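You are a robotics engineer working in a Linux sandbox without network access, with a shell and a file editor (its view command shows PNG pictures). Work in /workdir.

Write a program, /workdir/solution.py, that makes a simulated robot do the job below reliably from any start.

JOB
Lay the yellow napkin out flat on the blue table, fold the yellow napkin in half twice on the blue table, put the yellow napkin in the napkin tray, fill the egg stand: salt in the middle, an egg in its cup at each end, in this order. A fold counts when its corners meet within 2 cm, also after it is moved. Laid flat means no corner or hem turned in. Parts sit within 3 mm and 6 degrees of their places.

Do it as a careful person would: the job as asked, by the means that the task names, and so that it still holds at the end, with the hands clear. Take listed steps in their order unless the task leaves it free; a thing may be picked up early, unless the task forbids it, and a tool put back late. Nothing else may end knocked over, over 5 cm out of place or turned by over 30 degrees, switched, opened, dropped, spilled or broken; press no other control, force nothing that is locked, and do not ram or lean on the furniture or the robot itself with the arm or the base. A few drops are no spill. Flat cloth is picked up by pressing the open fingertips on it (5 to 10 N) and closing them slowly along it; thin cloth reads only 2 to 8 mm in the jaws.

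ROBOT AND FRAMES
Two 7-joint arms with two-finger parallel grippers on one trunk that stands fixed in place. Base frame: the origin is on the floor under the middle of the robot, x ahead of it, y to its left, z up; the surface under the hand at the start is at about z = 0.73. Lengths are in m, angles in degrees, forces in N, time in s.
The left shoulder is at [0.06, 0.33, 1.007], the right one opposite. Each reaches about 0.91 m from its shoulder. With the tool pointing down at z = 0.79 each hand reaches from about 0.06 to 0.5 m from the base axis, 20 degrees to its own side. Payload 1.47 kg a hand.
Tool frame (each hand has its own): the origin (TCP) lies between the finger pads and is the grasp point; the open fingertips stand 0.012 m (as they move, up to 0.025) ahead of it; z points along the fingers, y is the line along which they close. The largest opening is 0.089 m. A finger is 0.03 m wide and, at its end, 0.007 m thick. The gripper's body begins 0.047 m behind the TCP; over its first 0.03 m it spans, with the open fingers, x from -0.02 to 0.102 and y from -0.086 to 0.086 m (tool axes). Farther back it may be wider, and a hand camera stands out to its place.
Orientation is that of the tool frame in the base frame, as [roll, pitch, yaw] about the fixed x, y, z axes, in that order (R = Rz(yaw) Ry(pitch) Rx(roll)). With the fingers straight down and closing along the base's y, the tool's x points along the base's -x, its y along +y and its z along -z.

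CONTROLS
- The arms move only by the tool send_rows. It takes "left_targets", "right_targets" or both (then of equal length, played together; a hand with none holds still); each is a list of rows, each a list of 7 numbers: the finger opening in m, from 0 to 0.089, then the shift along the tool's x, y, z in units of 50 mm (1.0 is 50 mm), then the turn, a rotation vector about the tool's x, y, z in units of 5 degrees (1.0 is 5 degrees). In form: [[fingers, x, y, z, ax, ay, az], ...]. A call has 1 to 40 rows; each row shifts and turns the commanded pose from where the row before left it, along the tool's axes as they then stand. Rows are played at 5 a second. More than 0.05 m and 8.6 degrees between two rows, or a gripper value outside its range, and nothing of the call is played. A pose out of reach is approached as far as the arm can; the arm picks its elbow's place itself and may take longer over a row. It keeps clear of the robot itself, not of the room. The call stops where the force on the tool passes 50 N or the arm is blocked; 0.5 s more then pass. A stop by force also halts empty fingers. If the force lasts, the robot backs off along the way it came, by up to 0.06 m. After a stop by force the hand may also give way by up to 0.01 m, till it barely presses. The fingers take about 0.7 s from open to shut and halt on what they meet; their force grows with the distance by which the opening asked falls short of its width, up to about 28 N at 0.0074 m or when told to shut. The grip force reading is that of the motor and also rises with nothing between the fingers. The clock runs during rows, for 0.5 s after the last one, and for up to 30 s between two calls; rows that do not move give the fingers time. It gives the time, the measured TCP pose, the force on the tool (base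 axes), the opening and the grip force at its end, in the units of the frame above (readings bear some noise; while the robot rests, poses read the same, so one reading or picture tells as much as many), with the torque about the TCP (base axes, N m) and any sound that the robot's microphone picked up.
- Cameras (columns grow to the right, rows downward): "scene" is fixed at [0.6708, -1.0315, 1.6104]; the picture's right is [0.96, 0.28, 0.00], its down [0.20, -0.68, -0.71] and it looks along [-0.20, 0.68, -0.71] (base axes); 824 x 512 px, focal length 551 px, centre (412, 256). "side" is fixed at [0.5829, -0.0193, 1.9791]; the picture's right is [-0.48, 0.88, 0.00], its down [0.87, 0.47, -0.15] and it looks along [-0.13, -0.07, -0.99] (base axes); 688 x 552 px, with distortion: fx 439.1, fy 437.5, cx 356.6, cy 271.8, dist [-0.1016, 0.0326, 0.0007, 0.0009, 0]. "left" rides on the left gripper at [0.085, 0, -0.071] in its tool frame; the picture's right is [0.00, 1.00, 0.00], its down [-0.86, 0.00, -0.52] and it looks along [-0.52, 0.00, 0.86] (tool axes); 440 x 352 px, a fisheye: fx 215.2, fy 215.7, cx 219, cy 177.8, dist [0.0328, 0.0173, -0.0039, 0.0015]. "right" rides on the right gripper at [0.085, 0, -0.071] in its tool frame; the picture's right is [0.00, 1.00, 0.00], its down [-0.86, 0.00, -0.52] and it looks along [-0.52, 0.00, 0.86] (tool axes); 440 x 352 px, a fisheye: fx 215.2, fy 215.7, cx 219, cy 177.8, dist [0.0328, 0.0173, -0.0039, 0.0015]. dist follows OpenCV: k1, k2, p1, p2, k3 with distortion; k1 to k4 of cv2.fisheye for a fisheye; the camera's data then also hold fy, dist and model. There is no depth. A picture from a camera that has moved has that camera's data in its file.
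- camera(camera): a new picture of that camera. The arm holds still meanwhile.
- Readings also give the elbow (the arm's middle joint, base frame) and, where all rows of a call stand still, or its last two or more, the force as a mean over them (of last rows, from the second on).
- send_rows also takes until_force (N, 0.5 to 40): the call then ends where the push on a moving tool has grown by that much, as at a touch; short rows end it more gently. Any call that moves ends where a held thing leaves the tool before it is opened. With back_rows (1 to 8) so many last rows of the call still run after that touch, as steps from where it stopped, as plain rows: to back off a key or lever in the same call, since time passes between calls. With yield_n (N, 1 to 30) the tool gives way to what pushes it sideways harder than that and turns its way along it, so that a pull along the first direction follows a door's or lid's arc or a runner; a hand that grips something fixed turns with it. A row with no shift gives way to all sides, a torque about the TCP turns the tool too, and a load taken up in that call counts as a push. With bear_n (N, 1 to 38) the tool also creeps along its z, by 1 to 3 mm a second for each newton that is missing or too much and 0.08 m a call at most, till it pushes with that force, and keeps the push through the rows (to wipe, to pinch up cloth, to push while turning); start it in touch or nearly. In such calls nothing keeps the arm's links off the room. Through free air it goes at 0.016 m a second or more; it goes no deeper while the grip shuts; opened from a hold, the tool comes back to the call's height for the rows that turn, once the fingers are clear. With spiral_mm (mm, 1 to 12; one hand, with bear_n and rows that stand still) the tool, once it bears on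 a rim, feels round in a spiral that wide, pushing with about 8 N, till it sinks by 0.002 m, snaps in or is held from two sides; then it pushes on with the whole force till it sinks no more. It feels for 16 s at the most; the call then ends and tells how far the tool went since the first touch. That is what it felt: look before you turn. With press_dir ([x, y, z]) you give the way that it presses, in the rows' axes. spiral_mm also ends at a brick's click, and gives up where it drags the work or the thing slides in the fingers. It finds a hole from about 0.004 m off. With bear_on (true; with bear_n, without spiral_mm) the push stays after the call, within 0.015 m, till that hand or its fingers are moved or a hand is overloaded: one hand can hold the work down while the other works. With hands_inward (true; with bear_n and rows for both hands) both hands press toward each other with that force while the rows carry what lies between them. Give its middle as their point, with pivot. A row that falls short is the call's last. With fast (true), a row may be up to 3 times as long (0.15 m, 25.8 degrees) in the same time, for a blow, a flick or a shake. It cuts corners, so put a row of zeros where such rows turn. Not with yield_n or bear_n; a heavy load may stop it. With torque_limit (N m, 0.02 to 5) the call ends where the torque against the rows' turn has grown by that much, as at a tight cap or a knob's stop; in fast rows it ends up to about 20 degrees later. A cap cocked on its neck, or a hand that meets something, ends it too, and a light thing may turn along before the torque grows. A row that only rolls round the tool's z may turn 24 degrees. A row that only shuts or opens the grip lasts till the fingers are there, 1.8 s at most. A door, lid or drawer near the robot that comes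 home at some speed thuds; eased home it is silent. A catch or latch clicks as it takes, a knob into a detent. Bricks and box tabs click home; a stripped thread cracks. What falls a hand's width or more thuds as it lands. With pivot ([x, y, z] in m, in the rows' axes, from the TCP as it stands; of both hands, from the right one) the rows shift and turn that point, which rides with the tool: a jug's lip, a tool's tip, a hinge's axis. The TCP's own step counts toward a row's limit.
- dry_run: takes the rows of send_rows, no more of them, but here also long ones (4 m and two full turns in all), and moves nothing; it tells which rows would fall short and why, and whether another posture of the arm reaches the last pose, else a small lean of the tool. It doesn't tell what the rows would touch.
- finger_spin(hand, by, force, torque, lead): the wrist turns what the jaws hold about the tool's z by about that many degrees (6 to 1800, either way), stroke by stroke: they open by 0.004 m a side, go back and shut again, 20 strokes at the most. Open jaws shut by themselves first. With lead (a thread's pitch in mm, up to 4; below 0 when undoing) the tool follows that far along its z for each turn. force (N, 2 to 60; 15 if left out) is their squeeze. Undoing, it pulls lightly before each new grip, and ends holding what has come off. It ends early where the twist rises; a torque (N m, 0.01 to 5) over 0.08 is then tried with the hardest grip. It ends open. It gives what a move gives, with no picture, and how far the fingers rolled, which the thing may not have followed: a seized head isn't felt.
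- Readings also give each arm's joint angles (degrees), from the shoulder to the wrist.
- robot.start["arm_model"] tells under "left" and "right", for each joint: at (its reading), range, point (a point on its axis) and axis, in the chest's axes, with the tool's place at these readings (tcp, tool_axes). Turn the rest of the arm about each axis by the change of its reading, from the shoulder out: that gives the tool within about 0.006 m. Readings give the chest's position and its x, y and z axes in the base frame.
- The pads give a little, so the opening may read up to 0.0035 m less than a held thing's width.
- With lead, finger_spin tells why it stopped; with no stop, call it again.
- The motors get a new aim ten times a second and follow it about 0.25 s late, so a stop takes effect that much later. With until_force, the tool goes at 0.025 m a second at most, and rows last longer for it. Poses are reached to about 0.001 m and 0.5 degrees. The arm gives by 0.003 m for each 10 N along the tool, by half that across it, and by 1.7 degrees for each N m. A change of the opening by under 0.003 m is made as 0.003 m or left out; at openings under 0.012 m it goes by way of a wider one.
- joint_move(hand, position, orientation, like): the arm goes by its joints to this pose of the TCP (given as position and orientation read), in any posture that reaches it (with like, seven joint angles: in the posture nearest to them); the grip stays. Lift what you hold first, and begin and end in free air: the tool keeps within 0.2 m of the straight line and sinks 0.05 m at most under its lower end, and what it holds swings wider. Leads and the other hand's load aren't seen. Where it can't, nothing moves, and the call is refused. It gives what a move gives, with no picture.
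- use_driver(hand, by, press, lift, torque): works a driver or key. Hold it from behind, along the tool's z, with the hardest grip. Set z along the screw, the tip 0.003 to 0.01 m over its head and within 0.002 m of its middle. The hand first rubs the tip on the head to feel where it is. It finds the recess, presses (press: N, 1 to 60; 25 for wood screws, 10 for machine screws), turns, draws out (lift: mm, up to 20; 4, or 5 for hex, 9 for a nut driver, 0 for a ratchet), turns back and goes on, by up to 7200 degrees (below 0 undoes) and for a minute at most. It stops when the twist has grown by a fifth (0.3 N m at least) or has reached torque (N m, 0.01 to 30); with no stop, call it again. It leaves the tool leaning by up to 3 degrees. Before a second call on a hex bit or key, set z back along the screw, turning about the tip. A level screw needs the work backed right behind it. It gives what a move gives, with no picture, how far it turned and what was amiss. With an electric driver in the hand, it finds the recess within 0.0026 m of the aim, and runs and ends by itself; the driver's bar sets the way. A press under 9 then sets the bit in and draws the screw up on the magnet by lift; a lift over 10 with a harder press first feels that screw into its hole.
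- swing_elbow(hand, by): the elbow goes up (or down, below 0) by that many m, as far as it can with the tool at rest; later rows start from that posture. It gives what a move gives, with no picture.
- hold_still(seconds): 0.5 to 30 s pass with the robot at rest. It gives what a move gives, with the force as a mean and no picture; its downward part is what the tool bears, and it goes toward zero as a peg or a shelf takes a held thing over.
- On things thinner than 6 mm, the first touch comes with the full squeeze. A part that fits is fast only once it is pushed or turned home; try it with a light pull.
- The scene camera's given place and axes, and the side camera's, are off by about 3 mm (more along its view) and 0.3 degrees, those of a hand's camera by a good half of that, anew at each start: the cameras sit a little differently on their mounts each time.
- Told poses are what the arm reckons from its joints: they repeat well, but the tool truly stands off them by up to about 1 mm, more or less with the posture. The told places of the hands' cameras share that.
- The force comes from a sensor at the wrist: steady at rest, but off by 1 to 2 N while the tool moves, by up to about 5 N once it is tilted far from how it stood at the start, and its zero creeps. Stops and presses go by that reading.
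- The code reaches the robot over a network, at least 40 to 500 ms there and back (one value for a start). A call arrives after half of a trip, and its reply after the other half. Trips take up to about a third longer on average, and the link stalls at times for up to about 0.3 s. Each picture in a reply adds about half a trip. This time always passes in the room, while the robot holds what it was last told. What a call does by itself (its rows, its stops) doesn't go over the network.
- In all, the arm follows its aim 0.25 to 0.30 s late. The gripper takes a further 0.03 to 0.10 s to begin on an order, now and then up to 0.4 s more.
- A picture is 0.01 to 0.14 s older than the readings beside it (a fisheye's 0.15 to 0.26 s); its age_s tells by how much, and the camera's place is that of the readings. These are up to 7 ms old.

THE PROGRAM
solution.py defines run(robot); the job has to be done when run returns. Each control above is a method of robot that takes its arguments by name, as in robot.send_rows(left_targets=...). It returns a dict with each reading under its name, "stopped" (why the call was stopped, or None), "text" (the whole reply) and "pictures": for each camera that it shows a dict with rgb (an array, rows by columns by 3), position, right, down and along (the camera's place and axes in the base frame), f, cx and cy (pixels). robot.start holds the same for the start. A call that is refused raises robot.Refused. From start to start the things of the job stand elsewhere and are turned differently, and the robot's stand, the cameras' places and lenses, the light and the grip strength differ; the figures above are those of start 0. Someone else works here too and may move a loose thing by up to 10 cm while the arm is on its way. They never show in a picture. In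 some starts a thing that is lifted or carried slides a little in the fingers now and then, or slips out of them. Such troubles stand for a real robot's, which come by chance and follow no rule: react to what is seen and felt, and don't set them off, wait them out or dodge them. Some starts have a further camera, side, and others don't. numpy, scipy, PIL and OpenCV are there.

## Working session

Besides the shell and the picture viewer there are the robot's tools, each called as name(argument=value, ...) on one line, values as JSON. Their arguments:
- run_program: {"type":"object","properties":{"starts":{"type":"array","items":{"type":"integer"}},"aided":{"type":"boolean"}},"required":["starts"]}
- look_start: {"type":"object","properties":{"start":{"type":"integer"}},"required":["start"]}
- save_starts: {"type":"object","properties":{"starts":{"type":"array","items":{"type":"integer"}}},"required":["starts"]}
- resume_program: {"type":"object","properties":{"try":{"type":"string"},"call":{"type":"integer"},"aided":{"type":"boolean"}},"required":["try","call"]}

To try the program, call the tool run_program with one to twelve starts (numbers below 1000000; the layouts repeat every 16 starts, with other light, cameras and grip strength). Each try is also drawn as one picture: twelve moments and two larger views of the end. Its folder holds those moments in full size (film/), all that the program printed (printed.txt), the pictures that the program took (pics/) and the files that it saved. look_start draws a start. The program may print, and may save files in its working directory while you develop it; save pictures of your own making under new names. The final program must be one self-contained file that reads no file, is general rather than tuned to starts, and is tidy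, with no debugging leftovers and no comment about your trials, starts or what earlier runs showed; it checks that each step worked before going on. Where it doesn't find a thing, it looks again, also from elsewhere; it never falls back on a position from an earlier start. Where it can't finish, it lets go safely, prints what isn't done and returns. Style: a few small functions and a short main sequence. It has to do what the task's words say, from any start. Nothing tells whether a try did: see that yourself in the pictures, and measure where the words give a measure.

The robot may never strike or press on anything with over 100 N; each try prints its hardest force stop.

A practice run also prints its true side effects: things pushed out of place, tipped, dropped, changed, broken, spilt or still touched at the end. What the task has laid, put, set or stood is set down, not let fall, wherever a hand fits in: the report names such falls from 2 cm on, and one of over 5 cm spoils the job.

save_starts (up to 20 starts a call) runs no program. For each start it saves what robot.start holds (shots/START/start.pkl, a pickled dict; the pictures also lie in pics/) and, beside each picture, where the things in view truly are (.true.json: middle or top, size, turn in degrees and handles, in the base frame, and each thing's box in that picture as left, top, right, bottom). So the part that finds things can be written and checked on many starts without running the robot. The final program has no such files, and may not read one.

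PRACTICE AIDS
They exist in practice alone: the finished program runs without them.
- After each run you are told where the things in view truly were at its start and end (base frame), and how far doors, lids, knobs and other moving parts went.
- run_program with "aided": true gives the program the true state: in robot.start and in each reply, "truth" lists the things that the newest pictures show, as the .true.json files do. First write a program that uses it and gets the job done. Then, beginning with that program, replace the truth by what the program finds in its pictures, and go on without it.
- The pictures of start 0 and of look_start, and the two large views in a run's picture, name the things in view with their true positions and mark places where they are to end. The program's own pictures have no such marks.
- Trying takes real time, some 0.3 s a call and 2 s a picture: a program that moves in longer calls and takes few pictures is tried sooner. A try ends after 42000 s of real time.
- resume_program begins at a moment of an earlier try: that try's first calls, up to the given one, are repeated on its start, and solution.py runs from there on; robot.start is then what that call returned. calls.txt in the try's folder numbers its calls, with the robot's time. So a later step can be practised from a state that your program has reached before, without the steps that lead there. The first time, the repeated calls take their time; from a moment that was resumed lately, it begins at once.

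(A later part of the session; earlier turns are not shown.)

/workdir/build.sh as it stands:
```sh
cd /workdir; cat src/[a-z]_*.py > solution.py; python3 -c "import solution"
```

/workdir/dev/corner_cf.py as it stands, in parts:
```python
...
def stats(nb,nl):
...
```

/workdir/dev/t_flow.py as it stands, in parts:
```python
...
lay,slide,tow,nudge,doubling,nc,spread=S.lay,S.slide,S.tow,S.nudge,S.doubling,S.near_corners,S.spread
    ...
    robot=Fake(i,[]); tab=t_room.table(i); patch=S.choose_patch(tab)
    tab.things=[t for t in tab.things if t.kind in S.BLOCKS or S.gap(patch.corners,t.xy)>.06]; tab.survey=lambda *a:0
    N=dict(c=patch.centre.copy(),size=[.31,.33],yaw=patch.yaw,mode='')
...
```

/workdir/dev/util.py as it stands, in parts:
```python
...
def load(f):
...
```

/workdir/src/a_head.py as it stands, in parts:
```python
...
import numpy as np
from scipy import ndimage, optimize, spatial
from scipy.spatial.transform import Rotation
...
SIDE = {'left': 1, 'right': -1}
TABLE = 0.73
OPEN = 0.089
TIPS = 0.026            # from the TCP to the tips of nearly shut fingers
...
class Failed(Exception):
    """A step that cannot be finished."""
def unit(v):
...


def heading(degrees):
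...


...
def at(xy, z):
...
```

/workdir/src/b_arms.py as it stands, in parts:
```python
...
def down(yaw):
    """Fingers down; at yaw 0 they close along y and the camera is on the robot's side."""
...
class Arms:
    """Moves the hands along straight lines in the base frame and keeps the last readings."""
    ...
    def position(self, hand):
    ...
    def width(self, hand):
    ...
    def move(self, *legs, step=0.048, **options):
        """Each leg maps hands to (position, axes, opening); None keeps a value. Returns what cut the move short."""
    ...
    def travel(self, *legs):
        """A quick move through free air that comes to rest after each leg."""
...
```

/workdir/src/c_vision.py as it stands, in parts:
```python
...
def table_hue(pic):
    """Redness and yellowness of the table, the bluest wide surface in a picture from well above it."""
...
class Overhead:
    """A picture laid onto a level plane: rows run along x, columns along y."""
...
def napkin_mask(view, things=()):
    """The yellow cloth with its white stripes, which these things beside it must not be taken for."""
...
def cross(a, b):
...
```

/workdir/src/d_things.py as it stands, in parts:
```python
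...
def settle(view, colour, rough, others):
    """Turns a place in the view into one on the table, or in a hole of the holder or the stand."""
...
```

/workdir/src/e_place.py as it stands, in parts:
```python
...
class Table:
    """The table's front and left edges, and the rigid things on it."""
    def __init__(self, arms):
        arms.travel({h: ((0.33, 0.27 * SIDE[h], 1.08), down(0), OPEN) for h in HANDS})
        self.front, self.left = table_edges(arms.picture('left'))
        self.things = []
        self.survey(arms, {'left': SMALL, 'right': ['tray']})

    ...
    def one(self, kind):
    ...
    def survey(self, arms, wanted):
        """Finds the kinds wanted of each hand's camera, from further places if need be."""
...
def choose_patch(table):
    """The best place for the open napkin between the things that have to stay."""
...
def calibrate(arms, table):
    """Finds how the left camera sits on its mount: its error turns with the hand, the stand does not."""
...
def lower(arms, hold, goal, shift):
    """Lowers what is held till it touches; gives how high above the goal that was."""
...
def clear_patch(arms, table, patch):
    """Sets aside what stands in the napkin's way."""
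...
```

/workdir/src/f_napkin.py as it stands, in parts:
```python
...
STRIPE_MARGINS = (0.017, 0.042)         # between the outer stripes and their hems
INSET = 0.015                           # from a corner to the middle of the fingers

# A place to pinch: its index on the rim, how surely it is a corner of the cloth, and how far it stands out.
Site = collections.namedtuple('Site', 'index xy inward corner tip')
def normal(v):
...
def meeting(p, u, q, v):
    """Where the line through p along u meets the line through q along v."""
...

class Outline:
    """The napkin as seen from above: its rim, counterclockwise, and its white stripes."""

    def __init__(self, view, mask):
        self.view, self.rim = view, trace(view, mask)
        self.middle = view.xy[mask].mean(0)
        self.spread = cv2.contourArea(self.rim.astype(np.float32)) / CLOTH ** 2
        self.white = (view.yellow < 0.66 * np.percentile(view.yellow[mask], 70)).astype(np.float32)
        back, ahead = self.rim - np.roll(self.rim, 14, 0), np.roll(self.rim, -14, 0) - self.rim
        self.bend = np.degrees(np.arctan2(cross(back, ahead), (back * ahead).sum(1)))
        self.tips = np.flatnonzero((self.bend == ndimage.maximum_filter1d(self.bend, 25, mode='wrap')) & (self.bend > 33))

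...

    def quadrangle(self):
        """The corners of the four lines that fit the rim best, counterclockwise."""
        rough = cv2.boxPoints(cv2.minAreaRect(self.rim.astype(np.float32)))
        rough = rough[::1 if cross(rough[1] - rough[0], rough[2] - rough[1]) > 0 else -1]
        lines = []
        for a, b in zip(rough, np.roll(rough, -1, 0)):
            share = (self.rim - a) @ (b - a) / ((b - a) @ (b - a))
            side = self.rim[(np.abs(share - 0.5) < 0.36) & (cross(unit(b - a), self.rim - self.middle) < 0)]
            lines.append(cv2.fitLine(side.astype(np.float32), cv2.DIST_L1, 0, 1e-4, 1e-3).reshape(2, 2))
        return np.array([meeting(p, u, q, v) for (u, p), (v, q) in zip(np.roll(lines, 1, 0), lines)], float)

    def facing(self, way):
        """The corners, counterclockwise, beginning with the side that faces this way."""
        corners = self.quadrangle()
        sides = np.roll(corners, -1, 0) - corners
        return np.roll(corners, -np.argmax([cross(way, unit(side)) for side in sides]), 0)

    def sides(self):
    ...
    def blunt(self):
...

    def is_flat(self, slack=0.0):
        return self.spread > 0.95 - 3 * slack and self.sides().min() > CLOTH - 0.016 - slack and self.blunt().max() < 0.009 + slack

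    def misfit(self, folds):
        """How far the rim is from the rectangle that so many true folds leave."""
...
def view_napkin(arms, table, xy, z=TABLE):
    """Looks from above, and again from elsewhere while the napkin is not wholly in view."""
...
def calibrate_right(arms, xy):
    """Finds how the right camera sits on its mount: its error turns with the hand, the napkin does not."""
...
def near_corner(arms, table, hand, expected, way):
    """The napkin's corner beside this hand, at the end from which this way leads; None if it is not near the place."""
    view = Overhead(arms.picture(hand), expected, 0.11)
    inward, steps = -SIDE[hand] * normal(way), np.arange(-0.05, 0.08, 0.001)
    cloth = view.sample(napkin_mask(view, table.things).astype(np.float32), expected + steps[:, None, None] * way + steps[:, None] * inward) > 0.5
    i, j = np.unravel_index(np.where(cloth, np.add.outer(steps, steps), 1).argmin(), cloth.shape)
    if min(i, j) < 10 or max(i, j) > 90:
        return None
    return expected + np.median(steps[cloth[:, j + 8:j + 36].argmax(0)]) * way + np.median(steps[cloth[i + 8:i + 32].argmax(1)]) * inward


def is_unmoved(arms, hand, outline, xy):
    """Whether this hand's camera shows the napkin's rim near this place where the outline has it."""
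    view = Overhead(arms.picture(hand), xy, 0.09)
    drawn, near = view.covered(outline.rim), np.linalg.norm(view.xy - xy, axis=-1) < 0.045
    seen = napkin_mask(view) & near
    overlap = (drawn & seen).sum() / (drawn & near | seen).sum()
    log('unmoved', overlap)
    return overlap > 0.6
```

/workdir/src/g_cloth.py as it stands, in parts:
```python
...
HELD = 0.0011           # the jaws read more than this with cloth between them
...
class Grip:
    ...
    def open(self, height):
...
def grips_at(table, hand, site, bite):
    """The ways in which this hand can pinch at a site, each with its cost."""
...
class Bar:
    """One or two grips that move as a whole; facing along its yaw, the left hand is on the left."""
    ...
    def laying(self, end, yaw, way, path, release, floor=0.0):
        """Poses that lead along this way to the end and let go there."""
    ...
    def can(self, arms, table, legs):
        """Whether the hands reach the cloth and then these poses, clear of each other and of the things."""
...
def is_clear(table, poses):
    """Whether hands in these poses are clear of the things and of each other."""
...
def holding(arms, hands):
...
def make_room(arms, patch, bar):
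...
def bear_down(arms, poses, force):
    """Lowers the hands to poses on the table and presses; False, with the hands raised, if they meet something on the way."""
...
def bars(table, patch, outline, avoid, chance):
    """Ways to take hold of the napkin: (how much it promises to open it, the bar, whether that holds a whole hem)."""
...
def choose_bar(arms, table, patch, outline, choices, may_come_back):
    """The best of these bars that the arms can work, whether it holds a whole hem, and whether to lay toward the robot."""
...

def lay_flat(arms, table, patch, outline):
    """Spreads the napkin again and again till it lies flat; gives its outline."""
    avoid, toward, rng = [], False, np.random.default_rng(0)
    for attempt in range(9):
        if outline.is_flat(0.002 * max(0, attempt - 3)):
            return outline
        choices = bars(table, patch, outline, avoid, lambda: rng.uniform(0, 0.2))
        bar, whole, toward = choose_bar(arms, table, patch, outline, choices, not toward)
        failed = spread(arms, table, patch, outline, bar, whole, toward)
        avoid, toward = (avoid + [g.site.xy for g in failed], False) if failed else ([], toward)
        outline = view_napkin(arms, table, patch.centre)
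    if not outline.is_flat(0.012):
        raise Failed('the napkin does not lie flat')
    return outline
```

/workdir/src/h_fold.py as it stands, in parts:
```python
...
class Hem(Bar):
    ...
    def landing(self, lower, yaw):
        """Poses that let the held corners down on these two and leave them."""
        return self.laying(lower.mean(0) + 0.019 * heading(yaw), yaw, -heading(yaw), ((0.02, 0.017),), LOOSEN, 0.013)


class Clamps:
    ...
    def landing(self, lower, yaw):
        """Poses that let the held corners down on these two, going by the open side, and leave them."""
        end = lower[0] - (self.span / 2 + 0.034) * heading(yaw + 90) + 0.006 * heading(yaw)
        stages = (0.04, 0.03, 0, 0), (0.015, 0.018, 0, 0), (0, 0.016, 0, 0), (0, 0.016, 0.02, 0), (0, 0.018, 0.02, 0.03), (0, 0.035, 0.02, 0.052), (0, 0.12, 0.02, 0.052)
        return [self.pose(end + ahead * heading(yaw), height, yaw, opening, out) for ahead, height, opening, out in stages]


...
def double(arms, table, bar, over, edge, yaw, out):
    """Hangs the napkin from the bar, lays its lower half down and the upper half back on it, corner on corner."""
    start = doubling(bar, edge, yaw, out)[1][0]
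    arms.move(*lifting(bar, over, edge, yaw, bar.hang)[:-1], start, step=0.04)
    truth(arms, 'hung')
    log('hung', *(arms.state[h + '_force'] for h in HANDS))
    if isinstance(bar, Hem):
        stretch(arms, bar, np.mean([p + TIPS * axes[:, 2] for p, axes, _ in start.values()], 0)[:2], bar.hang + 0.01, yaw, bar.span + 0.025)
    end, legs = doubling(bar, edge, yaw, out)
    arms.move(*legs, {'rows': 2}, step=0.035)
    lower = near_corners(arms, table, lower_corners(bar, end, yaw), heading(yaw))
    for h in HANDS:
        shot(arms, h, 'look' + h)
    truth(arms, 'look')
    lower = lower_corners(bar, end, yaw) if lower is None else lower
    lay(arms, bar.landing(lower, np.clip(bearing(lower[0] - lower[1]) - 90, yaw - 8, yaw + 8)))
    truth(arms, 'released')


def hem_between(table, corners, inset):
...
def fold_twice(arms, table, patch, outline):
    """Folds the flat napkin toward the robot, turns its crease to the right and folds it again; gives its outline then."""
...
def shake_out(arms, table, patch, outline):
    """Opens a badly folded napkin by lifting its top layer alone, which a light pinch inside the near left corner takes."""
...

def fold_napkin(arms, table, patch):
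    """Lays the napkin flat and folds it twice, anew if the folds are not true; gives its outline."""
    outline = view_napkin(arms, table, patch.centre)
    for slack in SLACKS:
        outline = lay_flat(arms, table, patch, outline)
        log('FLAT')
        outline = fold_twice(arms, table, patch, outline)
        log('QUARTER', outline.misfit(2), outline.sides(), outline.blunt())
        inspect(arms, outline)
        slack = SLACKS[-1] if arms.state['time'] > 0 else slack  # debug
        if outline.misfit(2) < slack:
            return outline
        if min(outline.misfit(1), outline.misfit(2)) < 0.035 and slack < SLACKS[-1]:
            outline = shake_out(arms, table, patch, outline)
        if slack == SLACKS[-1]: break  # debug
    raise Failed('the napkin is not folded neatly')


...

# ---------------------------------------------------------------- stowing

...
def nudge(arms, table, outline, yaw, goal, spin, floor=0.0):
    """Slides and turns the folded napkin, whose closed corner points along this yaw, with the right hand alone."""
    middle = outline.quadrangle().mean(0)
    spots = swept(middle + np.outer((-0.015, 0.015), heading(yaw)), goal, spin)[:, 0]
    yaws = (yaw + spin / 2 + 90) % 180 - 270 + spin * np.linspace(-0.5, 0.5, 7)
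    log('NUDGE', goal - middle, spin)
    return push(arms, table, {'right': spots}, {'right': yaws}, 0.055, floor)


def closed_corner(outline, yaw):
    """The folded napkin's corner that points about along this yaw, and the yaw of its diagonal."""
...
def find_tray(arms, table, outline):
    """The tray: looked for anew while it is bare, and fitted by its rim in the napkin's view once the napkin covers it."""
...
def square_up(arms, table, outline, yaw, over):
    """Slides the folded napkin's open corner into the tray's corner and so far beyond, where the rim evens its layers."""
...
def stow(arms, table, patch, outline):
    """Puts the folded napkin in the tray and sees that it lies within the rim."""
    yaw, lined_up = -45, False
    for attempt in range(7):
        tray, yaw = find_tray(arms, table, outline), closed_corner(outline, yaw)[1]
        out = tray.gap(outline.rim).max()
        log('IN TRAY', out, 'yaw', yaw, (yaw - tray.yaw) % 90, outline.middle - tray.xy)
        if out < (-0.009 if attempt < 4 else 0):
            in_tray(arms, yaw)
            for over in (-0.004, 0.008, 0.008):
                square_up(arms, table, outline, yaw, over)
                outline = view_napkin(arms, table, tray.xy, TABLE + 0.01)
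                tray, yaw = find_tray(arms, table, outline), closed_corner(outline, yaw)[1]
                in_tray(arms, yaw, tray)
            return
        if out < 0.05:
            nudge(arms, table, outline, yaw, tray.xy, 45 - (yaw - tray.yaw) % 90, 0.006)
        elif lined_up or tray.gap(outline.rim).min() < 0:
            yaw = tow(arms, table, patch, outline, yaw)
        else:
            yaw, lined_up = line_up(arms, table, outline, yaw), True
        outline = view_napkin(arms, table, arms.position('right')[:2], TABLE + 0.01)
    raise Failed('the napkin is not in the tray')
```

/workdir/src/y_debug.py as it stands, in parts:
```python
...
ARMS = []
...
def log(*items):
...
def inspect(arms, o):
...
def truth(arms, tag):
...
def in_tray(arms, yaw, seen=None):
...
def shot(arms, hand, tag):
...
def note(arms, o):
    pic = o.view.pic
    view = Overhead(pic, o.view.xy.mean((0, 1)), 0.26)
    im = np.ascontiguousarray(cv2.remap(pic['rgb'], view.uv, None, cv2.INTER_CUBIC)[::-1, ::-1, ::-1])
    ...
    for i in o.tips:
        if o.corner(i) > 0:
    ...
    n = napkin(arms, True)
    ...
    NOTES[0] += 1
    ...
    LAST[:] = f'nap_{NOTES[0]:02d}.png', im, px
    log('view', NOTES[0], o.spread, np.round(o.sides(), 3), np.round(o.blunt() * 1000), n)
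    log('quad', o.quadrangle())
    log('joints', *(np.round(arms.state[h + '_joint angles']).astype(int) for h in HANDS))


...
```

```bash
cd /workdir && python3 - <<'E'
import re
def sub(path, old, new, count=1):
    s=open(path).read()
    assert s.count(old)>=1, (path, old)
    assert count==0 or s.count(old)==count, (path, old, s.count(old))
    open(path,'w').write(s.replace(old,new))
sub('src/a_head.py','from scipy import ndimage, optimize, spatial','from scipy import ndimage, optimize, spatial, stats')
sub('src/e_place.py',"arms.travel({h: ((0.33, 0.27 * SIDE[h], 1.08), down(0), OPEN) for h in HANDS})","arms.settle({h: (np.array([0.33, 0.27 * SIDE[h], 1.08]), down(0), OPEN) for h in HANDS})")
F='src/f_napkin.py'
s=open(F).read()
a=s.index("    def quadrangle(self):"); b=s.index("    def is_flat(")
s=s[:a]+'''    def facing(self, way):
        """The corners, counterclockwise, beginning with the side that faces this way."""
        return np.roll(self.corners, -np.argmax(cross(way, np.roll(self.corners, -1, 0) - self.corners) / self.sides), 0)

'''+s[b:]
s=s.replace('''class Outline:
    """The napkin as seen from above: its rim, counterclockwise, and its white stripes."""
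''','''def quadrangle(rim):
    """The corners of the four lines that fit a rim best, counterclockwise."""
    rough = cv2.boxPoints(cv2.minAreaRect(rim.astype(np.float32))).astype(float)
    rough = rough[::1 if cross(rough[1] - rough[0], rough[2] - rough[1]) > 0 else -1]
    lines = []
    for a, b in zip(rough, np.roll(rough, -1, 0)):
        along, inward = unit(b - a), normal(unit(b - a))
        s, d = ((rim - (a + b) / 2) @ np.c_[along, inward]).T
        side = (np.abs(s) < 0.36 * np.linalg.norm(b - a)) & (d < d.mean())
        slope, depth = stats.siegelslopes(d[side][::3], s[side][::3]) if side.sum() > 9 else (0, 0)
        lines.append(((a + b) / 2 + depth * inward, along + np.clip(slope, -0.8, 0.8) * inward))
    return np.array([meeting(*last, *line) for last, line in zip(lines[-1:] + lines, lines)])


class Outline:
    """The napkin as seen from above: its rim and the quadrangle that fits it, counterclockwise, and its white stripes."""
''')
s=s.replace('''        self.middle = view.xy[mask].mean(0)
''','''        self.middle, self.corners = view.xy[mask].mean(0), quadrangle(self.rim)
        self.sides = np.linalg.norm(np.roll(self.corners, -1, 0) - self.corners, axis=1)
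        self.blunt = spatial.distance.cdist(self.corners, self.rim).min(1)
''')
s=s.replace('''    i, j = np.unravel_index(np.where(cloth, np.add.outer(steps, steps), 1).argmin(), cloth.shape)
    if min(i, j) < 10 or max(i, j) > 90:
        return None
    return expected + np.median(steps[cloth[:, j + 8:j + 36].argmax(0)]) * way + np.median(steps[cloth[i + 8:i + 32].argmax(1)]) * inward
''','''    weights = cloth * np.exp(-np.add.outer(steps, steps) / TIP_DEPTH) + 1e-30
    tip = np.array([weights.sum(1), weights.sum(0)]) @ steps / weights.sum() - TIP_DEPTH
    return expected + tip[0] * way + tip[1] * inward if cloth.any() and np.abs(tip).max() < 0.04 else None
''')
s=s.replace('''INSET = 0.015                           # from a corner to the middle of the fingers
''','''INSET = 0.015                           # from a corner to the middle of the fingers
TIP_DEPTH = 0.0043                      # how much of a corner's tip is averaged to place it
''')
open(F,'w').write(s)
for f in ['src/f_napkin.py','src/g_cloth.py','src/h_fold.py','src/y_debug.py']:
    s=open(f).read()
    s=s.replace('.quadrangle()','.corners').replace('.sides()','.sides').replace('.blunt()','.blunt')
    open(f,'w').write(s)

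G='src/g_cloth.py'
s=open(G).read()
a=s.index("def lay_flat(")
s=s[:a]+'''def smooth(arms, table, patch, outline, corner):
    """Strokes a turned-in corner outward with one finger while the other holds the cloth."""
    site = Site(0, corner, unit(outline.middle - corner), 1.0, 1.0)
    for cost, grip in sorted((pair for h in HANDS for pair in grips_at(table, h, site, 0.06)), key=lambda pair: pair[0]):
        shut, opened, above = ({grip.hand: pose} for pose in (grip.shut(0), grip.open(0), grip.shut(0.12)))
        if is_clear(table, shut) and arms.can(above, shut, opened):
            make_room(arms, patch, Bar([grip], patch.yaw))
            truth(arms, 'rough')
            if not arms.travel(above) and bear_down(arms, shut, 4):
                arms.move({grip.hand: (arms.position(grip.hand) + at(grip.start - grip.xy, 0), None, grip.opening), 'rows': 9}, bear_n=4)
                arms.move({grip.hand: grip.open(0.03), 'step': 0.015}, {grip.hand: grip.open(0.12)})
            truth(arms, 'smooth')
            return


def lay_flat(arms, table, patch, outline):
    """Spreads the napkin again and again till it lies flat; gives its outline."""
    avoid, toward, rng = [], False, np.random.default_rng(0)
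    for attempt in range(10):
        if outline.is_flat(0.02) and outline.spread > 0.96 and outline.blunt.max() > 0.007:
            log('SMOOTH', outline.corners, outline.blunt)
            for corner in outline.corners[outline.blunt > 0.007]:
                smooth(arms, table, patch, outline, corner)
            outline = view_napkin(arms, table, patch.centre)
        if outline.is_flat(0.002 * max(1, attempt - 2)):
            return outline
        choices = bars(table, patch, outline, avoid, lambda: rng.uniform(0, 0.2))
        bar, whole, toward = choose_bar(arms, table, patch, outline, choices, not toward)
        failed = spread(arms, table, patch, outline, bar, whole, toward)
        avoid, toward = (avoid + [g.site.xy for g in failed], False) if failed else ([], toward)
        outline = view_napkin(arms, table, patch.centre)
    raise Failed('the napkin does not lie flat')
'''
open(G,'w').write(s)

H='src/h_fold.py'
sub(H,"return self.laying(lower.mean(0) + 0.019 * heading(yaw), yaw,","return self.laying(lower.mean(0) + 0.018 * heading(yaw) - 0.0015 * heading(yaw + 90), yaw,")
sub(H,"(self.span / 2 + 0.034) * heading(yaw + 90) + 0.006 * heading(yaw)","(self.span / 2 + 0.041) * heading(yaw + 90) + 0.006 * heading(yaw)")
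s=open(H).read()
a=s.index("def fold_napkin("); b=s.index("# ---------------------------------------------------------------- stowing")
s=s[:a]+'''def fold_napkin(arms, table, patch):
    """Lays the napkin flat and folds it twice, anew if the folds are not true; gives its outline."""
    outline = view_napkin(arms, table, patch.centre)
    for slack in (0.013, 0.016, 0.02, 0.03):
        if min(outline.misfit(1), outline.misfit(2)) < 0.035 and slack > 0.013:
            outline = shake_out(arms, table, patch, outline)
        outline = fold_twice(arms, table, patch, lay_flat(arms, table, patch, outline))
        log('QUARTER', outline.misfit(2), outline.sides, outline.blunt)
        inspect(arms, outline)
        slack = 0.03 if arms.state['time'] > 420 else slack  # debug
        if outline.misfit(2) < slack:
            return outline
        if slack == 0.03: break  # debug
    raise Failed('the napkin is not folded neatly')


'''+s[b:]
s=s.replace('''            for over in (-0.004, 0.008, 0.008):
                square_up(arms, table, outline, yaw, over)
                outline = view_napkin(arms, table, tray.xy, TABLE + 0.01)
                tray, yaw = find_tray(arms, table, outline), closed_corner(outline, yaw)[1]
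                in_tray(arms, yaw, tray)
            return
''','''            square_up(arms, table, outline, yaw, 0.008)
            deeper(arms, table, yaw)
            return
''')
s=s.replace('''    log('NUDGE', goal - middle, spin)
''','''    log('NUDGE', goal - middle, spin)
    NUDGED[:] = goal, yaw + spin  # debug
''')
open(H,'w').write(s)
open('src/y_debug.py','a').write('''

NUDGED = []


def deeper(arms, table, yaw):
    import types
    in_tray(arms, yaw)
    for stage in range(2):
        goal, yaw = NUDGED
        nudge(arms, table, types.SimpleNamespace(corners=goal[None]), yaw, goal - 0.008 * 2 ** 0.5 * heading(yaw), 0, 0.006)
        in_tray(arms, yaw)
    view_napkin(arms, table, table.one('tray').xy, TABLE + 0.01)
''')
open('src/z_main.py','w').write('''

# ---------------------------------------------------------------- the job

def withdraw(arms):
    """Sets down whatever the hands still hold, where they are, and raises them."""
    for hand in holding(arms, [h for h in HANDS if arms.grip[h] < arms.width(h) - HELD]):
        arms.move({hand: (at(arms.position(hand), TABLE + TIPS + 0.01),)}, step=0.005, until_force=3)
        arms.move({hand: (None, None, arms.width(hand) + 0.015), 'rows': 4})
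    arms.move({'step': 0.02, **{h: (at(arms.position(h), max(arms.position(h)[2], 0.95)),) for h in HANDS}})


def do_napkin(arms, table):
    patch = choose_patch(table)
    log('PATCH', patch.centre, patch.yaw, 'front', table.front, 'tray', table.one('tray').xy, table.one('tray').yaw)
    clear_patch(arms, table, patch)
    calibrate_right(arms, view_napkin(arms, table, patch.centre).middle)
    table.survey(arms, {'right': ['tray']})
    stow(arms, table, patch, fold_napkin(arms, table, patch))


def run(robot):
    arms = Arms(robot)
    ARMS.append(arms)  # debug
    try:
        table = Table(arms)
        calibrate(arms, table)
    except (Failed, robot.Refused) as error:
        print(f'Nothing is done: {error}')
        return
    for name, step in (('napkin', do_napkin), ('egg stand', fill_stand)):
        try:
            step(arms, table)
        except (Failed, robot.Refused) as error:
            print(f'The {name} is not done: {error}')
        except Exception:  # debug
            import traceback  # debug
            log(*traceback.format_exc().split('\\n')[-6:])
        truth(arms, 'end')
        withdraw(arms)
''')
E
sh build.sh; python3 -c "import scipy; print(scipy.__version__)"; grep -n "quadrangle\|\.sides\b\|\.blunt" src/*.py | cut -c1-160; cat dev/t_flow.py | head -150
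```

```text
1.16.1
src/f_napkin.py:23:def quadrangle(rim):
src/f_napkin.py:38:    """The napkin as seen from above: its rim and the quadrangle that fits it, counterclockwise, and its white stripes."""
src/f_napkin.py:42:        self.middle, self.corners = view.xy[mask].mean(0), quadrangle(self.rim)
src/f_napkin.py:43:        self.sides = np.linalg.norm(np.roll(self.corners, -1, 0) - self.corners, axis=1)
src/f_napkin.py:44:        self.blunt = spatial.distance.cdist(self.corners, self.rim).min(1)
src/f_napkin.py:110:        return np.roll(self.corners, -np.argmax(cross(way, np.roll(self.corners, -1, 0) - self.corners) / self.sides), 0)
src/f_napkin.py:113:        return self.spread > 0.95 - 3 * slack and self.sides.min() > CLOTH - 0.016 - slack and self.blunt.max() < 0.009 + slack
src/f_napkin.py:117:        excess = np.sort(self.sides) - CLOTH / np.repeat([1 + (folds > 0), 1 + (folds > 1)], 2) - 0.003
src/f_napkin.py:118:        return max(excess.max(), -0.6 * excess.min(), self.blunt.max(), 0.1 * (0.97 - self.spread * 2 ** folds))
src/g_cloth.py:282:        if outline.is_flat(0.02) and outline.spread > 0.96 and outline.blunt.max() > 0.007:
src/g_cloth.py:283:            log('SMOOTH', outline.corners, outline.blunt)
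src/g_cloth.py:284:            for corner in outline.corners[outline.blunt > 0.007]:
src/h_fold.py:272:    log('HALF', outline.misfit(1), outline.sides, outline.blunt)
src/h_fold.py:301:        log('QUARTER', outline.misfit(2), outline.sides, outline.blunt)
src/y_debug.py:112:    log('view', NOTES[0], o.spread, np.round(o.sides, 3), np.round(o.blunt * 1000), n)
"""napkin flow offline on painted rectangles, for layouts given as args"""
import sys,os,time,glob,traceback
sys.path[:0]=['/workdir','/workdir/dev']
os.makedirs('/tmp/fk',exist_ok=True); os.chdir('/tmp/fk')
import numpy as np,cv2
from fake import Fake
from util import load
from synth import paint
import solution as S, t_room
S.peek=S.shot=S.truth=S.mark=S.note=S.inspect=lambda *a:0
S.calibrate=S.clear_patch=S.fill_stand=lambda *a:0
over=S.overhang; f1,f2=S.fold_first,S.fold_second
lay,slide,tow,nudge,doubling,nc,spread=S.lay,S.slide,S.tow,S.nudge,S.doubling,S.near_corners,S.spread
if os.environ.get('REDO'): S.SLACKS=(-1,.03)
for i in map(int,sys.argv[1:]):
    os.system('rm -f /tmp/fk/*'); S.ARMS.clear()
    robot=Fake(i,[]); tab=t_room.table(i); patch=S.choose_patch(tab)
    tab.things=[t for t in tab.things if t.kind in S.BLOCKS or S.gap(patch.corners,t.xy)>.06]; tab.survey=lambda *a:0
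    N=dict(c=patch.centre.copy(),size=[.31,.33],yaw=patch.yaw,mode='')
    def picture(self,hand):
        base=dict(robot.start['pictures'][hand]); A=self.axes(hand)
        base.update(position=self.position(hand)+A@[.085,0,-.071],right=A@[0,1,0],down=A@[-.856,0,-.517],along=A@[-.517,0,.856],rgb=np.full((352,440,3),(125,160,195),np.uint8))
        base['hue']=S.table_hue(base); p=paint(base,N['c'],N['size'],N['yaw']); self.state['pictures']={hand:p}; return p
    S.Arms.picture=picture
    def mylay(arms,legs):
        lay(arms,legs)
        if N['mode']=='': N.update(size=[.33,.33],c=patch.centre.copy(),yaw=patch.yaw)
        if N['mode']=='stow': N.update(c=tab.one('tray').xy+(.03,0),yaw=tab.one('tray').yaw+8)
    def myslide(arms,table,o,way,centre,spins):
        s=slide(arms,table,o,way,centre,spins); N.update(c=centre.copy(),yaw=N['yaw']+s)
        N['c'][0]+=max(0,table.front+.02-S.box(N['c'],N['size'],N['yaw'])[:,0].min()); return s
    def mynudge(arms,table,o,yaw,goal,spin,*a):
        ok=nudge(arms,table,o,yaw,goal,spin,*a)
        if ok: N.update(c=goal.copy(),yaw=N['yaw']+spin)
        return ok
    def mydoubling(bar,edge,yaw,out):
        end,legs=doubling(bar,edge,yaw,out); N['next']=dict(c=end+.0825*S.heading(yaw),size=[.165,.33 if bar.span>.2 else .165],yaw=yaw); return end,legs
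    def mync(arms,t,e,w):
        if arms.width('left')<.01: N.update(N['next'])
        return nc(arms,t,e,w)
    S.fold_first=lambda *a:(N.update(mode='fold'),f1(*a))[1]
    S.fold_second=lambda *a:(N.update(mode='fold'),f2(*a))[1]
    def myover(arms,table,p,o):
        over(arms,table,p,o); e,_=S.choose_lane(table,p,.3,[0]); N.update(c=e+(.165-S.OVERHANG+.001,0),yaw=-90)
    S.overhang=myover; S.front_edge=lambda v,r:r
    S.tow=lambda *a:(N.update(mode='stow'),tow(*a))[1]
    S.spread=lambda *a,**k:(N.update(mode=''),spread(*a,**k))[1]
    S.lay,S.slide,S.nudge,S.doubling,S.near_corners=mylay,myslide,mynudge,mydoubling,mync
    T=S.Table; S.Table=lambda arms:tab
    t=time.time(); S.run(robot); S.Table=T
    print('== layout',i,round(time.time()-t,1),'s',flush=True)
    os.system("grep -E '%s' log.txt | cut -c1-%d"%(os.environ.get('G','BAR|FOLD|OVERH|Failed|SLIDE|STOW|File|HALF|QUARTER|TRAY|NUDGE|LINE|BLOCKED'),int(os.environ.get('W',200))))
```

```bash
cd /workdir && python3 - <<'E'
s=open('src/f_napkin.py').read()
old=s[s.index("    weights = cloth * np.exp("):s.index("def is_unmoved(")]
s=s.replace(old,'''    if cloth.any():
        weights = cloth * np.exp(-np.add.outer(steps, steps) / TIP_DEPTH)
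        tip = np.array([weights.sum(1), weights.sum(0)]) @ steps / weights.sum() - TIP_DEPTH
        return expected + tip[0] * way + tip[1] * inward if np.abs(tip).max() < 0.04 else None


''')
open('src/f_napkin.py','w').write(s)
s=open('src/z_main.py').read()
s=s.replace("    for hand in holding(arms, [h for h in HANDS if arms.grip[h] < arms.width(h) - HELD]):","    for hand in [h for h in HANDS if arms.width(h) - arms.grip[h] > HELD]:")
open('src/z_main.py','w').write(s)
E
sh build.sh; W=150 G='FOLD|Failed|File|Error|QUARTER|SMOOTH|SQUARE' python3 dev/t_flow.py 0 1 4 5 2>&1 | tail -40
cat > dev/t_quad.py <<'E'
"""the quadrangle fit on saved napkin views against the logged one"""
import sys,re,ast,glob,time,json; sys.path[:0]=['/workdir','/workdir/dev']
from util import *; import solution as S
for d in sys.argv[1:]:
    L=open(d+'/log.txt').read().split('\n')
    V=[(l,L[i+1]) for i,l in enumerate(L) if ' view ' in l]
    pics=[load(f[:-4]+'png') for f in sorted(glob.glob(d+'/pics/*right.json'))]
    hue=S.table_hue(pics[0]); pics=[p for p in pics if abs(p['position'][2]-1.15)<0.004]
    done=set()
    for p in pics:
        p['hue']=hue; view=S.Overhead(p,p['position'][:2]+(0,0.113),0.32); mask=S.napkin_mask(view)
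        if mask.sum()<3000: continue
        t=time.time(); o=S.Outline(view,mask); t=time.time()-t
        l,q=min(V,key=lambda v:abs(float(v[0].split()[3])-o.spread)+np.linalg.norm(np.array(ast.literal_eval(v[1].split('quad ')[1])).mean(0)-o.middle))
        if o.spread>.9 or o.misfit(1)<.03 or o.misfit(2)<.03: print(d[-3:],'%.2f'%o.spread,np.sort(np.round(o.sides*1000)),np.sort(np.round(o.blunt*1000)),'| old',*[sorted(round(x*k) for x in ast.literal_eval(m)) for m,k in zip(re.findall(r'\[[^\[]*?\]',l)[:2],(1000,1))],'%.2fs'%t)
E
python3 dev/t_quad.py runs/052_start106 runs/052_start100 runs/052_start96 | cut -c1-170
```

```text
== layout 0 2.5 s
  36.0 FOLD out 0.040 lane [0.27, -0.19] 0 span 0.294
  86.2 FOLD out 0.045 {'left': 48, 'right': 55} [0.25, -0.197] span 0.084
 115.8 QUARTER 0.002 [0.165, 0.165, 0.165, 0.1656] [0.002, 0.0012, 0.0018, 0.0017]
 164.4 SQUARE 0.008 -1.175 [0.0809, 0.081] [0.034, 0.0357]
== layout 1 2.4 s
  36.4 FOLD out 0.040 lane [0.37, -0.135] 0 span 0.294
  86.4 FOLD out 0.045 {'left': 48, 'right': 55} [0.35, -0.142] span 0.084
 116.0 QUARTER 0.002 [0.165, 0.165, 0.165, 0.1656] [0.002, 0.0012, 0.0018, 0.0017]
 163.8 SQUARE 0.008 -0.984 [0.081, 0.0814] [0.034, 0.0351]
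== layout 4 2.2 s
  36.6 FOLD out 0.040 lane [0.42, -0.105] 0 span 0.294
  86.6 FOLD out 0.045 {'left': 48, 'right': 55} [0.4, -0.112] span 0.084
 116.2 QUARTER 0.002 [0.165, 0.165, 0.165, 0.1656] [0.002, 0.0012, 0.0018, 0.0017]
 162.4 SQUARE 0.008 -1.251 [0.0809, 0.0809] [0.0365, 0.036]
== layout 5 2.2 s
  36.6 FOLD out 0.040 lane [0.27, -0.025] 0 span 0.294
  88.6 FOLD out 0.045 {'left': 48, 'right': 55} [0.25, -0.0375] span 0.085
 118.2 QUARTER 0.002 [0.1661, 0.1659, 0.1656, 0.1659] [0.0025, 0.0022, 0.0018, 0.002]
 164.6 SQUARE 0.008 -1.086 [0.081, 0.081] [0.0355, 0.0367]
106 0.96 [325. 327. 329. 335.] [ 2.  2.  5. 70.] | old [307, 321, 332, 346] [4, 5, 11, 50] 0.01s
106 0.97 [318. 327. 332. 333.] [ 1.  5.  7. 22.] | old [318, 327, 331, 333] [1, 5, 5, 22] 0.01s
106 1.01 [325. 330. 334. 338.] [ 1.  1.  2. 23.] | old [325, 330, 334, 337] [1, 1, 2, 22] 0.01s
106 0.99 [316. 329. 337. 338.] [ 0.  1.  3. 26.] | old [315, 329, 337, 337] [0, 1, 4, 24] 0.01s
106 1.02 [327. 335. 337. 337.] [ 1.  1.  2. 23.] | old [327, 336, 337, 337] [1, 2, 2, 22] 0.01s
106 1.01 [324. 332. 337. 337.] [ 2.  2.  6. 22.] | old [324, 331, 336, 338] [1, 2, 6, 22] 0.01s
106 1.02 [328. 335. 337. 339.] [ 0.  3.  6. 22.] | old [328, 335, 337, 339] [1, 3, 7, 22] 0.01s
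106 1.03 [334. 334. 336. 336.] [ 3.  3.  4. 22.] | old [334, 334, 336, 337] [2, 3, 4, 21] 0.01s
106 1.03 [332. 333. 334. 338.] [ 1.  2.  7. 22.] | old [333, 333, 335, 338] [0, 3, 6, 22] 0.01s
106 0.51 [158. 164. 338. 343.] [1. 3. 4. 7.] | old [158, 165, 338, 342] [0, 3, 4, 7] 0.01s
106 0.51 [162. 166. 335. 340.] [1. 5. 6. 6.] | old [165, 165, 334, 340] [1, 5, 6, 7] 0.01s
100 0.98 [322. 325. 336. 336.] [ 2.  5.  8. 43.] | old [319, 322, 337, 338] [3, 6, 8, 40] 0.01s
100 1.00 [314. 332. 335. 337.] [1. 4. 5. 8.] | old [316, 330, 335, 336] [1, 5, 5, 8] 0.01s
100 0.48 [152. 157. 333. 343.] [3. 3. 5. 5.] | old [153, 155, 332, 343] [2, 3, 5, 5] 0.01s
100 0.48 [155. 156. 330. 342.] [2. 3. 4. 5.] | old [154, 156, 331, 341] [2, 3, 4, 6] 0.01s
100 0.48 [153. 160. 333. 339.] [ 2.  3.  4. 14.] | old [154, 159, 333, 339] [3, 3, 3, 13] 0.01s
100 0.27 [168. 171. 174. 185.] [ 0.  8.  9. 19.] | old [168, 171, 175, 184] [0, 7, 9, 20] 0.01s
100 0.27 [166. 171. 177. 186.] [ 0.  8.  9. 21.] | old [162, 167, 172, 181] [1, 7, 8, 21] 0.01s
100 0.28 [171. 176. 184. 189.] [ 6.  9. 18. 20.] | old [166, 171, 181, 185] [6, 8, 17, 19] 0.01s
100 0.29 [169. 179. 192. 196.] [ 6.  8. 19. 28.] | old [172, 174, 182, 200] [1, 7, 8, 18] 0.01s
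100 0.29 [169. 181. 193. 196.] [ 2.  7. 17. 21.] | old [172, 174, 182, 200] [1, 7, 8, 18] 0.01s
t96 1.00 [328. 330. 332. 333.] [ 4.  4.  6. 16.] | old [328, 330, 331, 333] [5, 5, 6, 16] 0.01s
t96 1.01 [328. 332. 333. 334.] [ 2.  6.  6. 15.] | old [328, 331, 333, 334] [2, 5, 7, 15] 0.01s
t96 1.01 [329. 333. 333. 335.] [ 2.  6.  7. 14.] | old [328, 333, 333, 336] [2, 6, 6, 14] 0.01s
t96 1.02 [330. 332. 333. 337.] [ 3.  5.  7. 14.] | old [331, 333, 333, 337] [2, 6, 7, 13] 0.01s
t96 1.01 [328. 332. 334. 336.] [ 2.  6.  8. 14.] | old [328, 333, 333, 336] [2, 6, 6, 14] 0.01s
t96 1.01 [330. 331. 333. 335.] [ 1.  6.  9. 14.] | old [330, 332, 332, 335] [1, 7, 8, 14] 0.01s
t96 0.51 [162. 167. 334. 338.] [1. 1. 4. 4.] | old [162, 167, 334, 338] [0, 1, 4, 4] 0.01s
t96 0.51 [161. 168. 337. 337.] [0. 1. 2. 4.] | old [161, 168, 336, 337] [1, 1, 2, 4] 0.01s
t96 0.48 [166. 167. 302. 335.] [ 2.  2.  2. 12.] | old [165, 167, 304, 334] [1, 1, 4, 12] 0.01s
t96 0.26 [153. 166. 167. 183.] [2. 3. 4. 8.] | old [161, 162, 166, 183] [1, 1, 3, 9] 0.01s
t96 0.26 [153. 166. 167. 185.] [2. 4. 4. 9.] | old [150, 162, 163, 180] [2, 3, 4, 8] 0.01s
t96 0.26 [162. 169. 173. 186.] [ 4.  7. 10. 12.] | old [159, 166, 170, 180] [3, 8, 10, 12] 0.01s
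t96 0.28 [176. 176. 181. 182.] [ 1. 10. 13. 15.] | old [173, 175, 180, 182] [0, 12, 12, 19] 0.01s
t96 0.29 [177. 185. 186. 186.] [ 1. 12. 12. 20.] | old [173, 175, 180, 182] [0, 12, 12, 19] 0.01s
```

```bash
cd /workdir && python3 - <<'E'
s=open('src/h_fold.py').read()
s=s.replace("""    truth(arms, 'released')
""","""    truth(arms, 'released')
    shot(arms, 'left', 'afterleft'), shot(arms, 'right', 'afterright')
""")
s=s.replace("""    for h in HANDS:
        shot(arms, h, 'look' + h)
""","")
open('src/h_fold.py','w').write(s)
s=open('dev/t_flow.py').read()
s=s.replace("if os.environ.get('REDO'): S.SLACKS=(-1,.03)\n","""if os.environ.get('REDO'):
    ft=S.fold_twice
    def once(*a):
        o=ft(*a)
        if not N.get('redone'): N['redone']=1; o.blunt[0]=.02
        return o
    S.fold_twice=once
if os.environ.get('EARS'):
    lf=S.lay_flat
    def ears(arms,table,patch,o):
        o=lf(arms,table,patch,o)
        for c in o.corners: S.smooth(arms,table,patch,o,c); S.log('SMOOTHED',c,[arms.position(h) for h in S.HANDS])
        return o
    S.lay_flat=ears
""")
open('dev/t_flow.py','w').write(s)
E
sh build.sh; REDO=1 EARS=1 W=170 G='Failed|File|Error|QUARTER|SMOOTH|UNFOLD|WALLS' python3 dev/t_flow.py 0 4 5 9 2>&1 | tail -60
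```

```text
  88.0 SMOOTHED [0.62, -0.024] [array([ 0.60162963, -0.04239921,  0.876     ]), array([ 0.38, -0.49,  1.06])]
 170.2 QUARTER 0.020 [0.165, 0.165, 0.165, 0.1656] [0.02, 0.0012, 0.0018, 0.0017]
 198.2 UNFOLD 0.163 0.163
 211.8 SMOOTHED [0.289, -0.024] [array([ 0.30736022, -0.04237788,  0.876     ]), array([ 0.38, -0.49,  1.06])]
 226.8 SMOOTHED [0.2894, -0.355] [array([0.38, 0.11, 1.06]), array([ 0.30778352, -0.33660701,  0.876     ])]
 238.6 SMOOTHED [0.62, -0.355] [array([0.38, 0.11, 1.06]), array([ 0.60162042, -0.33661003,  0.876     ])]
 252.0 SMOOTHED [0.62, -0.024] [array([ 0.60162963, -0.04239921,  0.876     ]), array([ 0.38, -0.49,  1.06])]
 334.2 QUARTER 0.002 [0.165, 0.165, 0.165, 0.1656] [0.002, 0.0012, 0.0018, 0.0017]
 382.8 WALLS 174 [[-40, -162, -5], [26, -83, -3], [73, -110, -5], [-3, -255, -5]] top 0.807 tray [0.43, -0.536] -84.000 None
 393.4 WALLS 174 [[-40, -162, -5], [26, -83, -3], [73, -110, -5], [-3, -255, -5]] top 0.807 tray [0.43, -0.536] -84.000 None
 402.8 WALLS 174 [[-40, -162, -5], [26, -83, -3], [73, -110, -5], [-3, -255, -5]] top 0.807 tray [0.43, -0.536] -84.000 None
 412.2 WALLS 174 [[-40, -162, -5], [26, -83, -3], [73, -110, -5], [-3, -255, -5]] top 0.807 tray [0.43, -0.536] -84.000 None
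== layout 4 3.4 s
  48.4 SMOOTHED [0.439, 0.061] [array([0.45736022, 0.04262212, 0.876     ]), array([ 0.38 , -0.405,  1.06 ])]
  63.4 SMOOTHED [0.4394, -0.27] [array([0.38 , 0.195, 1.06 ]), array([ 0.45778352, -0.25160701,  0.876     ])]
  63.4 SMOOTHED [0.77, -0.27] [array([0.38 , 0.195, 1.06 ]), array([ 0.45778352, -0.25160701,  0.876     ])]
  77.6 SMOOTHED [0.77, 0.061] [array([0.75217502, 0.04205625, 0.87899636]), array([ 0.38 , -0.405,  1.06 ])]
 159.6 QUARTER 0.020 [0.165, 0.165, 0.165, 0.1656] [0.02, 0.0012, 0.0018, 0.0017]
 187.4 UNFOLD 0.163 0.163
 201.0 SMOOTHED [0.439, 0.061] [array([0.45736022, 0.04262212, 0.876     ]), array([ 0.38 , -0.405,  1.06 ])]
 216.0 SMOOTHED [0.4394, -0.27] [array([0.38 , 0.195, 1.06 ]), array([ 0.45778352, -0.25160701,  0.876     ])]
 216.0 SMOOTHED [0.77, -0.27] [array([0.38 , 0.195, 1.06 ]), array([ 0.45778352, -0.25160701,  0.876     ])]
 230.2 SMOOTHED [0.77, 0.061] [array([0.75217502, 0.04205625, 0.87899636]), array([ 0.38 , -0.405,  1.06 ])]
 312.2 QUARTER 0.002 [0.165, 0.165, 0.165, 0.1656] [0.002, 0.0012, 0.0018, 0.0017]
 358.4 WALLS 206 [[-73, 120, -5], [-21, 50, -4], [-147, 43, -5], [-195, 159, -5]] top 0.808 tray [0.714, -0.423] -76.000 None
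 368.4 WALLS 206 [[-73, 120, -5], [-21, 50, -4], [-147, 43, -5], [-195, 159, -5]] top 0.808 tray [0.714, -0.423] -76.000 None
 377.8 WALLS 206 [[-73, 120, -5], [-21, 50, -4], [-147, 43, -5], [-195, 159, -5]] top 0.808 tray [0.714, -0.423] -76.000 None
 387.2 WALLS 206 [[-73, 120, -5], [-21, 50, -4], [-147, 43, -5], [-195, 159, -5]] top 0.808 tray [0.714, -0.423] -76.000 None
== layout 5 4.4 s
  47.8 SMOOTHED [0.2988, -0.172] [array([ 0.32057785, -0.15785244,  0.876     ]), array([ 0.38 , -0.345,  1.06 ])]
  61.2 SMOOTHED [0.622, -0.2405] [array([0.38 , 0.255, 1.06 ]), array([ 0.60779979, -0.21870342,  0.876     ])]
  74.6 SMOOTHED [0.6908, 0.0827] [array([0.66901491, 0.06854048, 0.876     ]), array([ 0.38 , -0.345,  1.06 ])]
  86.4 SMOOTHED [0.3672, 0.1516] [array([0.38137631, 0.12981606, 0.876     ]), array([ 0.38 , -0.345,  1.06 ])]
 171.2 QUARTER 0.020 [0.1661, 0.1659, 0.1656, 0.1659] [0.02, 0.0022, 0.0018, 0.002]
 199.8 UNFOLD 0.162 0.163
 212.8 SMOOTHED [0.2988, -0.172] [array([ 0.32057785, -0.15785244,  0.876     ]), array([ 0.38 , -0.345,  1.06 ])]
 226.2 SMOOTHED [0.622, -0.2405] [array([0.38 , 0.255, 1.06 ]), array([ 0.60779979, -0.21870342,  0.876     ])]
 239.6 SMOOTHED [0.6908, 0.0827] [array([0.66901491, 0.06854048, 0.876     ]), array([ 0.38 , -0.345,  1.06 ])]
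 251.4 SMOOTHED [0.3672, 0.1516] [array([0.38137631, 0.12981606, 0.876     ]), array([ 0.38 , -0.345,  1.06 ])]
 336.2 QUARTER 0.002 [0.1661, 0.1659, 0.1656, 0.1659] [0.0025, 0.0022, 0.0018, 0.002]
 382.6 WALLS 223 [[-157, 49, -5], [-60, 65, -5], [-53, 1, -5], [-229, -81, -5]] top 0.802 tray [0.452, -0.367] -117.000 None
 392.4 WALLS 223 [[-157, 49, -5], [-60, 65, -5], [-53, 1, -5], [-229, -81, -5]] top 0.802 tray [0.452, -0.367] -117.000 None
 401.8 WALLS 223 [[-157, 49, -5], [-60, 65, -5], [-53, 1, -5], [-229, -81, -5]] top 0.802 tray [0.452, -0.367] -117.000 None
 411.2 WALLS 223 [[-157, 49, -5], [-60, 65, -5], [-53, 1, -5], [-229, -81, -5]] top 0.802 tray [0.452, -0.367] -117.000 None
== layout 9 3.5 s
  47.6 SMOOTHED [0.339, 0.106] [array([0.35736022, 0.08762212, 0.876     ]), array([ 0.38, -0.36,  1.06])]
  59.4 SMOOTHED [0.3394, -0.225] [array([ 0.35778352, -0.20660701,  0.876     ]), array([ 0.38, -0.36,  1.06])]
  59.4 SMOOTHED [0.67, -0.225] [array([ 0.35778352, -0.20660701,  0.876     ]), array([ 0.38, -0.36,  1.06])]
  71.2 SMOOTHED [0.67, 0.106] [array([0.65162963, 0.08760079, 0.876     ]), array([ 0.38, -0.36,  1.06])]
 153.6 QUARTER 0.020 [0.165, 0.165, 0.165, 0.1656] [0.02, 0.0012, 0.0018, 0.0017]
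 182.2 UNFOLD 0.163 0.163
 195.8 SMOOTHED [0.339, 0.106] [array([0.35736022, 0.08762212, 0.876     ]), array([ 0.38, -0.36,  1.06])]
 207.6 SMOOTHED [0.3394, -0.225] [array([ 0.35778352, -0.20660701,  0.876     ]), array([ 0.38, -0.36,  1.06])]
 207.6 SMOOTHED [0.67, -0.225] [array([ 0.35778352, -0.20660701,  0.876     ]), array([ 0.38, -0.36,  1.06])]
 219.4 SMOOTHED [0.67, 0.106] [array([0.65162963, 0.08760079, 0.876     ]), array([ 0.38, -0.36,  1.06])]
 301.8 QUARTER 0.002 [0.165, 0.165, 0.165, 0.1656] [0.002, 0.0012, 0.0018, 0.0017]
 347.6 WALLS 192 [[-113, 100, -5], [-34, 77, -3], [-50, -15, -5], [-225, 53, -5]] top 0.803 tray [0.574, -0.366] -89.000 None
 357.4 WALLS 192 [[-113, 100, -5], [-34, 77, -3], [-50, -15, -5], [-225, 53, -5]] top 0.803 tray [0.574, -0.366] -89.000 None
 366.8 WALLS 192 [[-113, 100, -5], [-34, 77, -3], [-50, -15, -5], [-225, 53, -5]] top 0.803 tray [0.574, -0.366] -89.000 None
 376.2 WALLS 192 [[-113, 100, -5], [-34, 77, -3], [-50, -15, -5], [-225, 53, -5]] top 0.803 tray [0.574, -0.366] -89.000 None
```

```bash
cd /workdir
cp -r src bak/053
```

```text
(no output)
```

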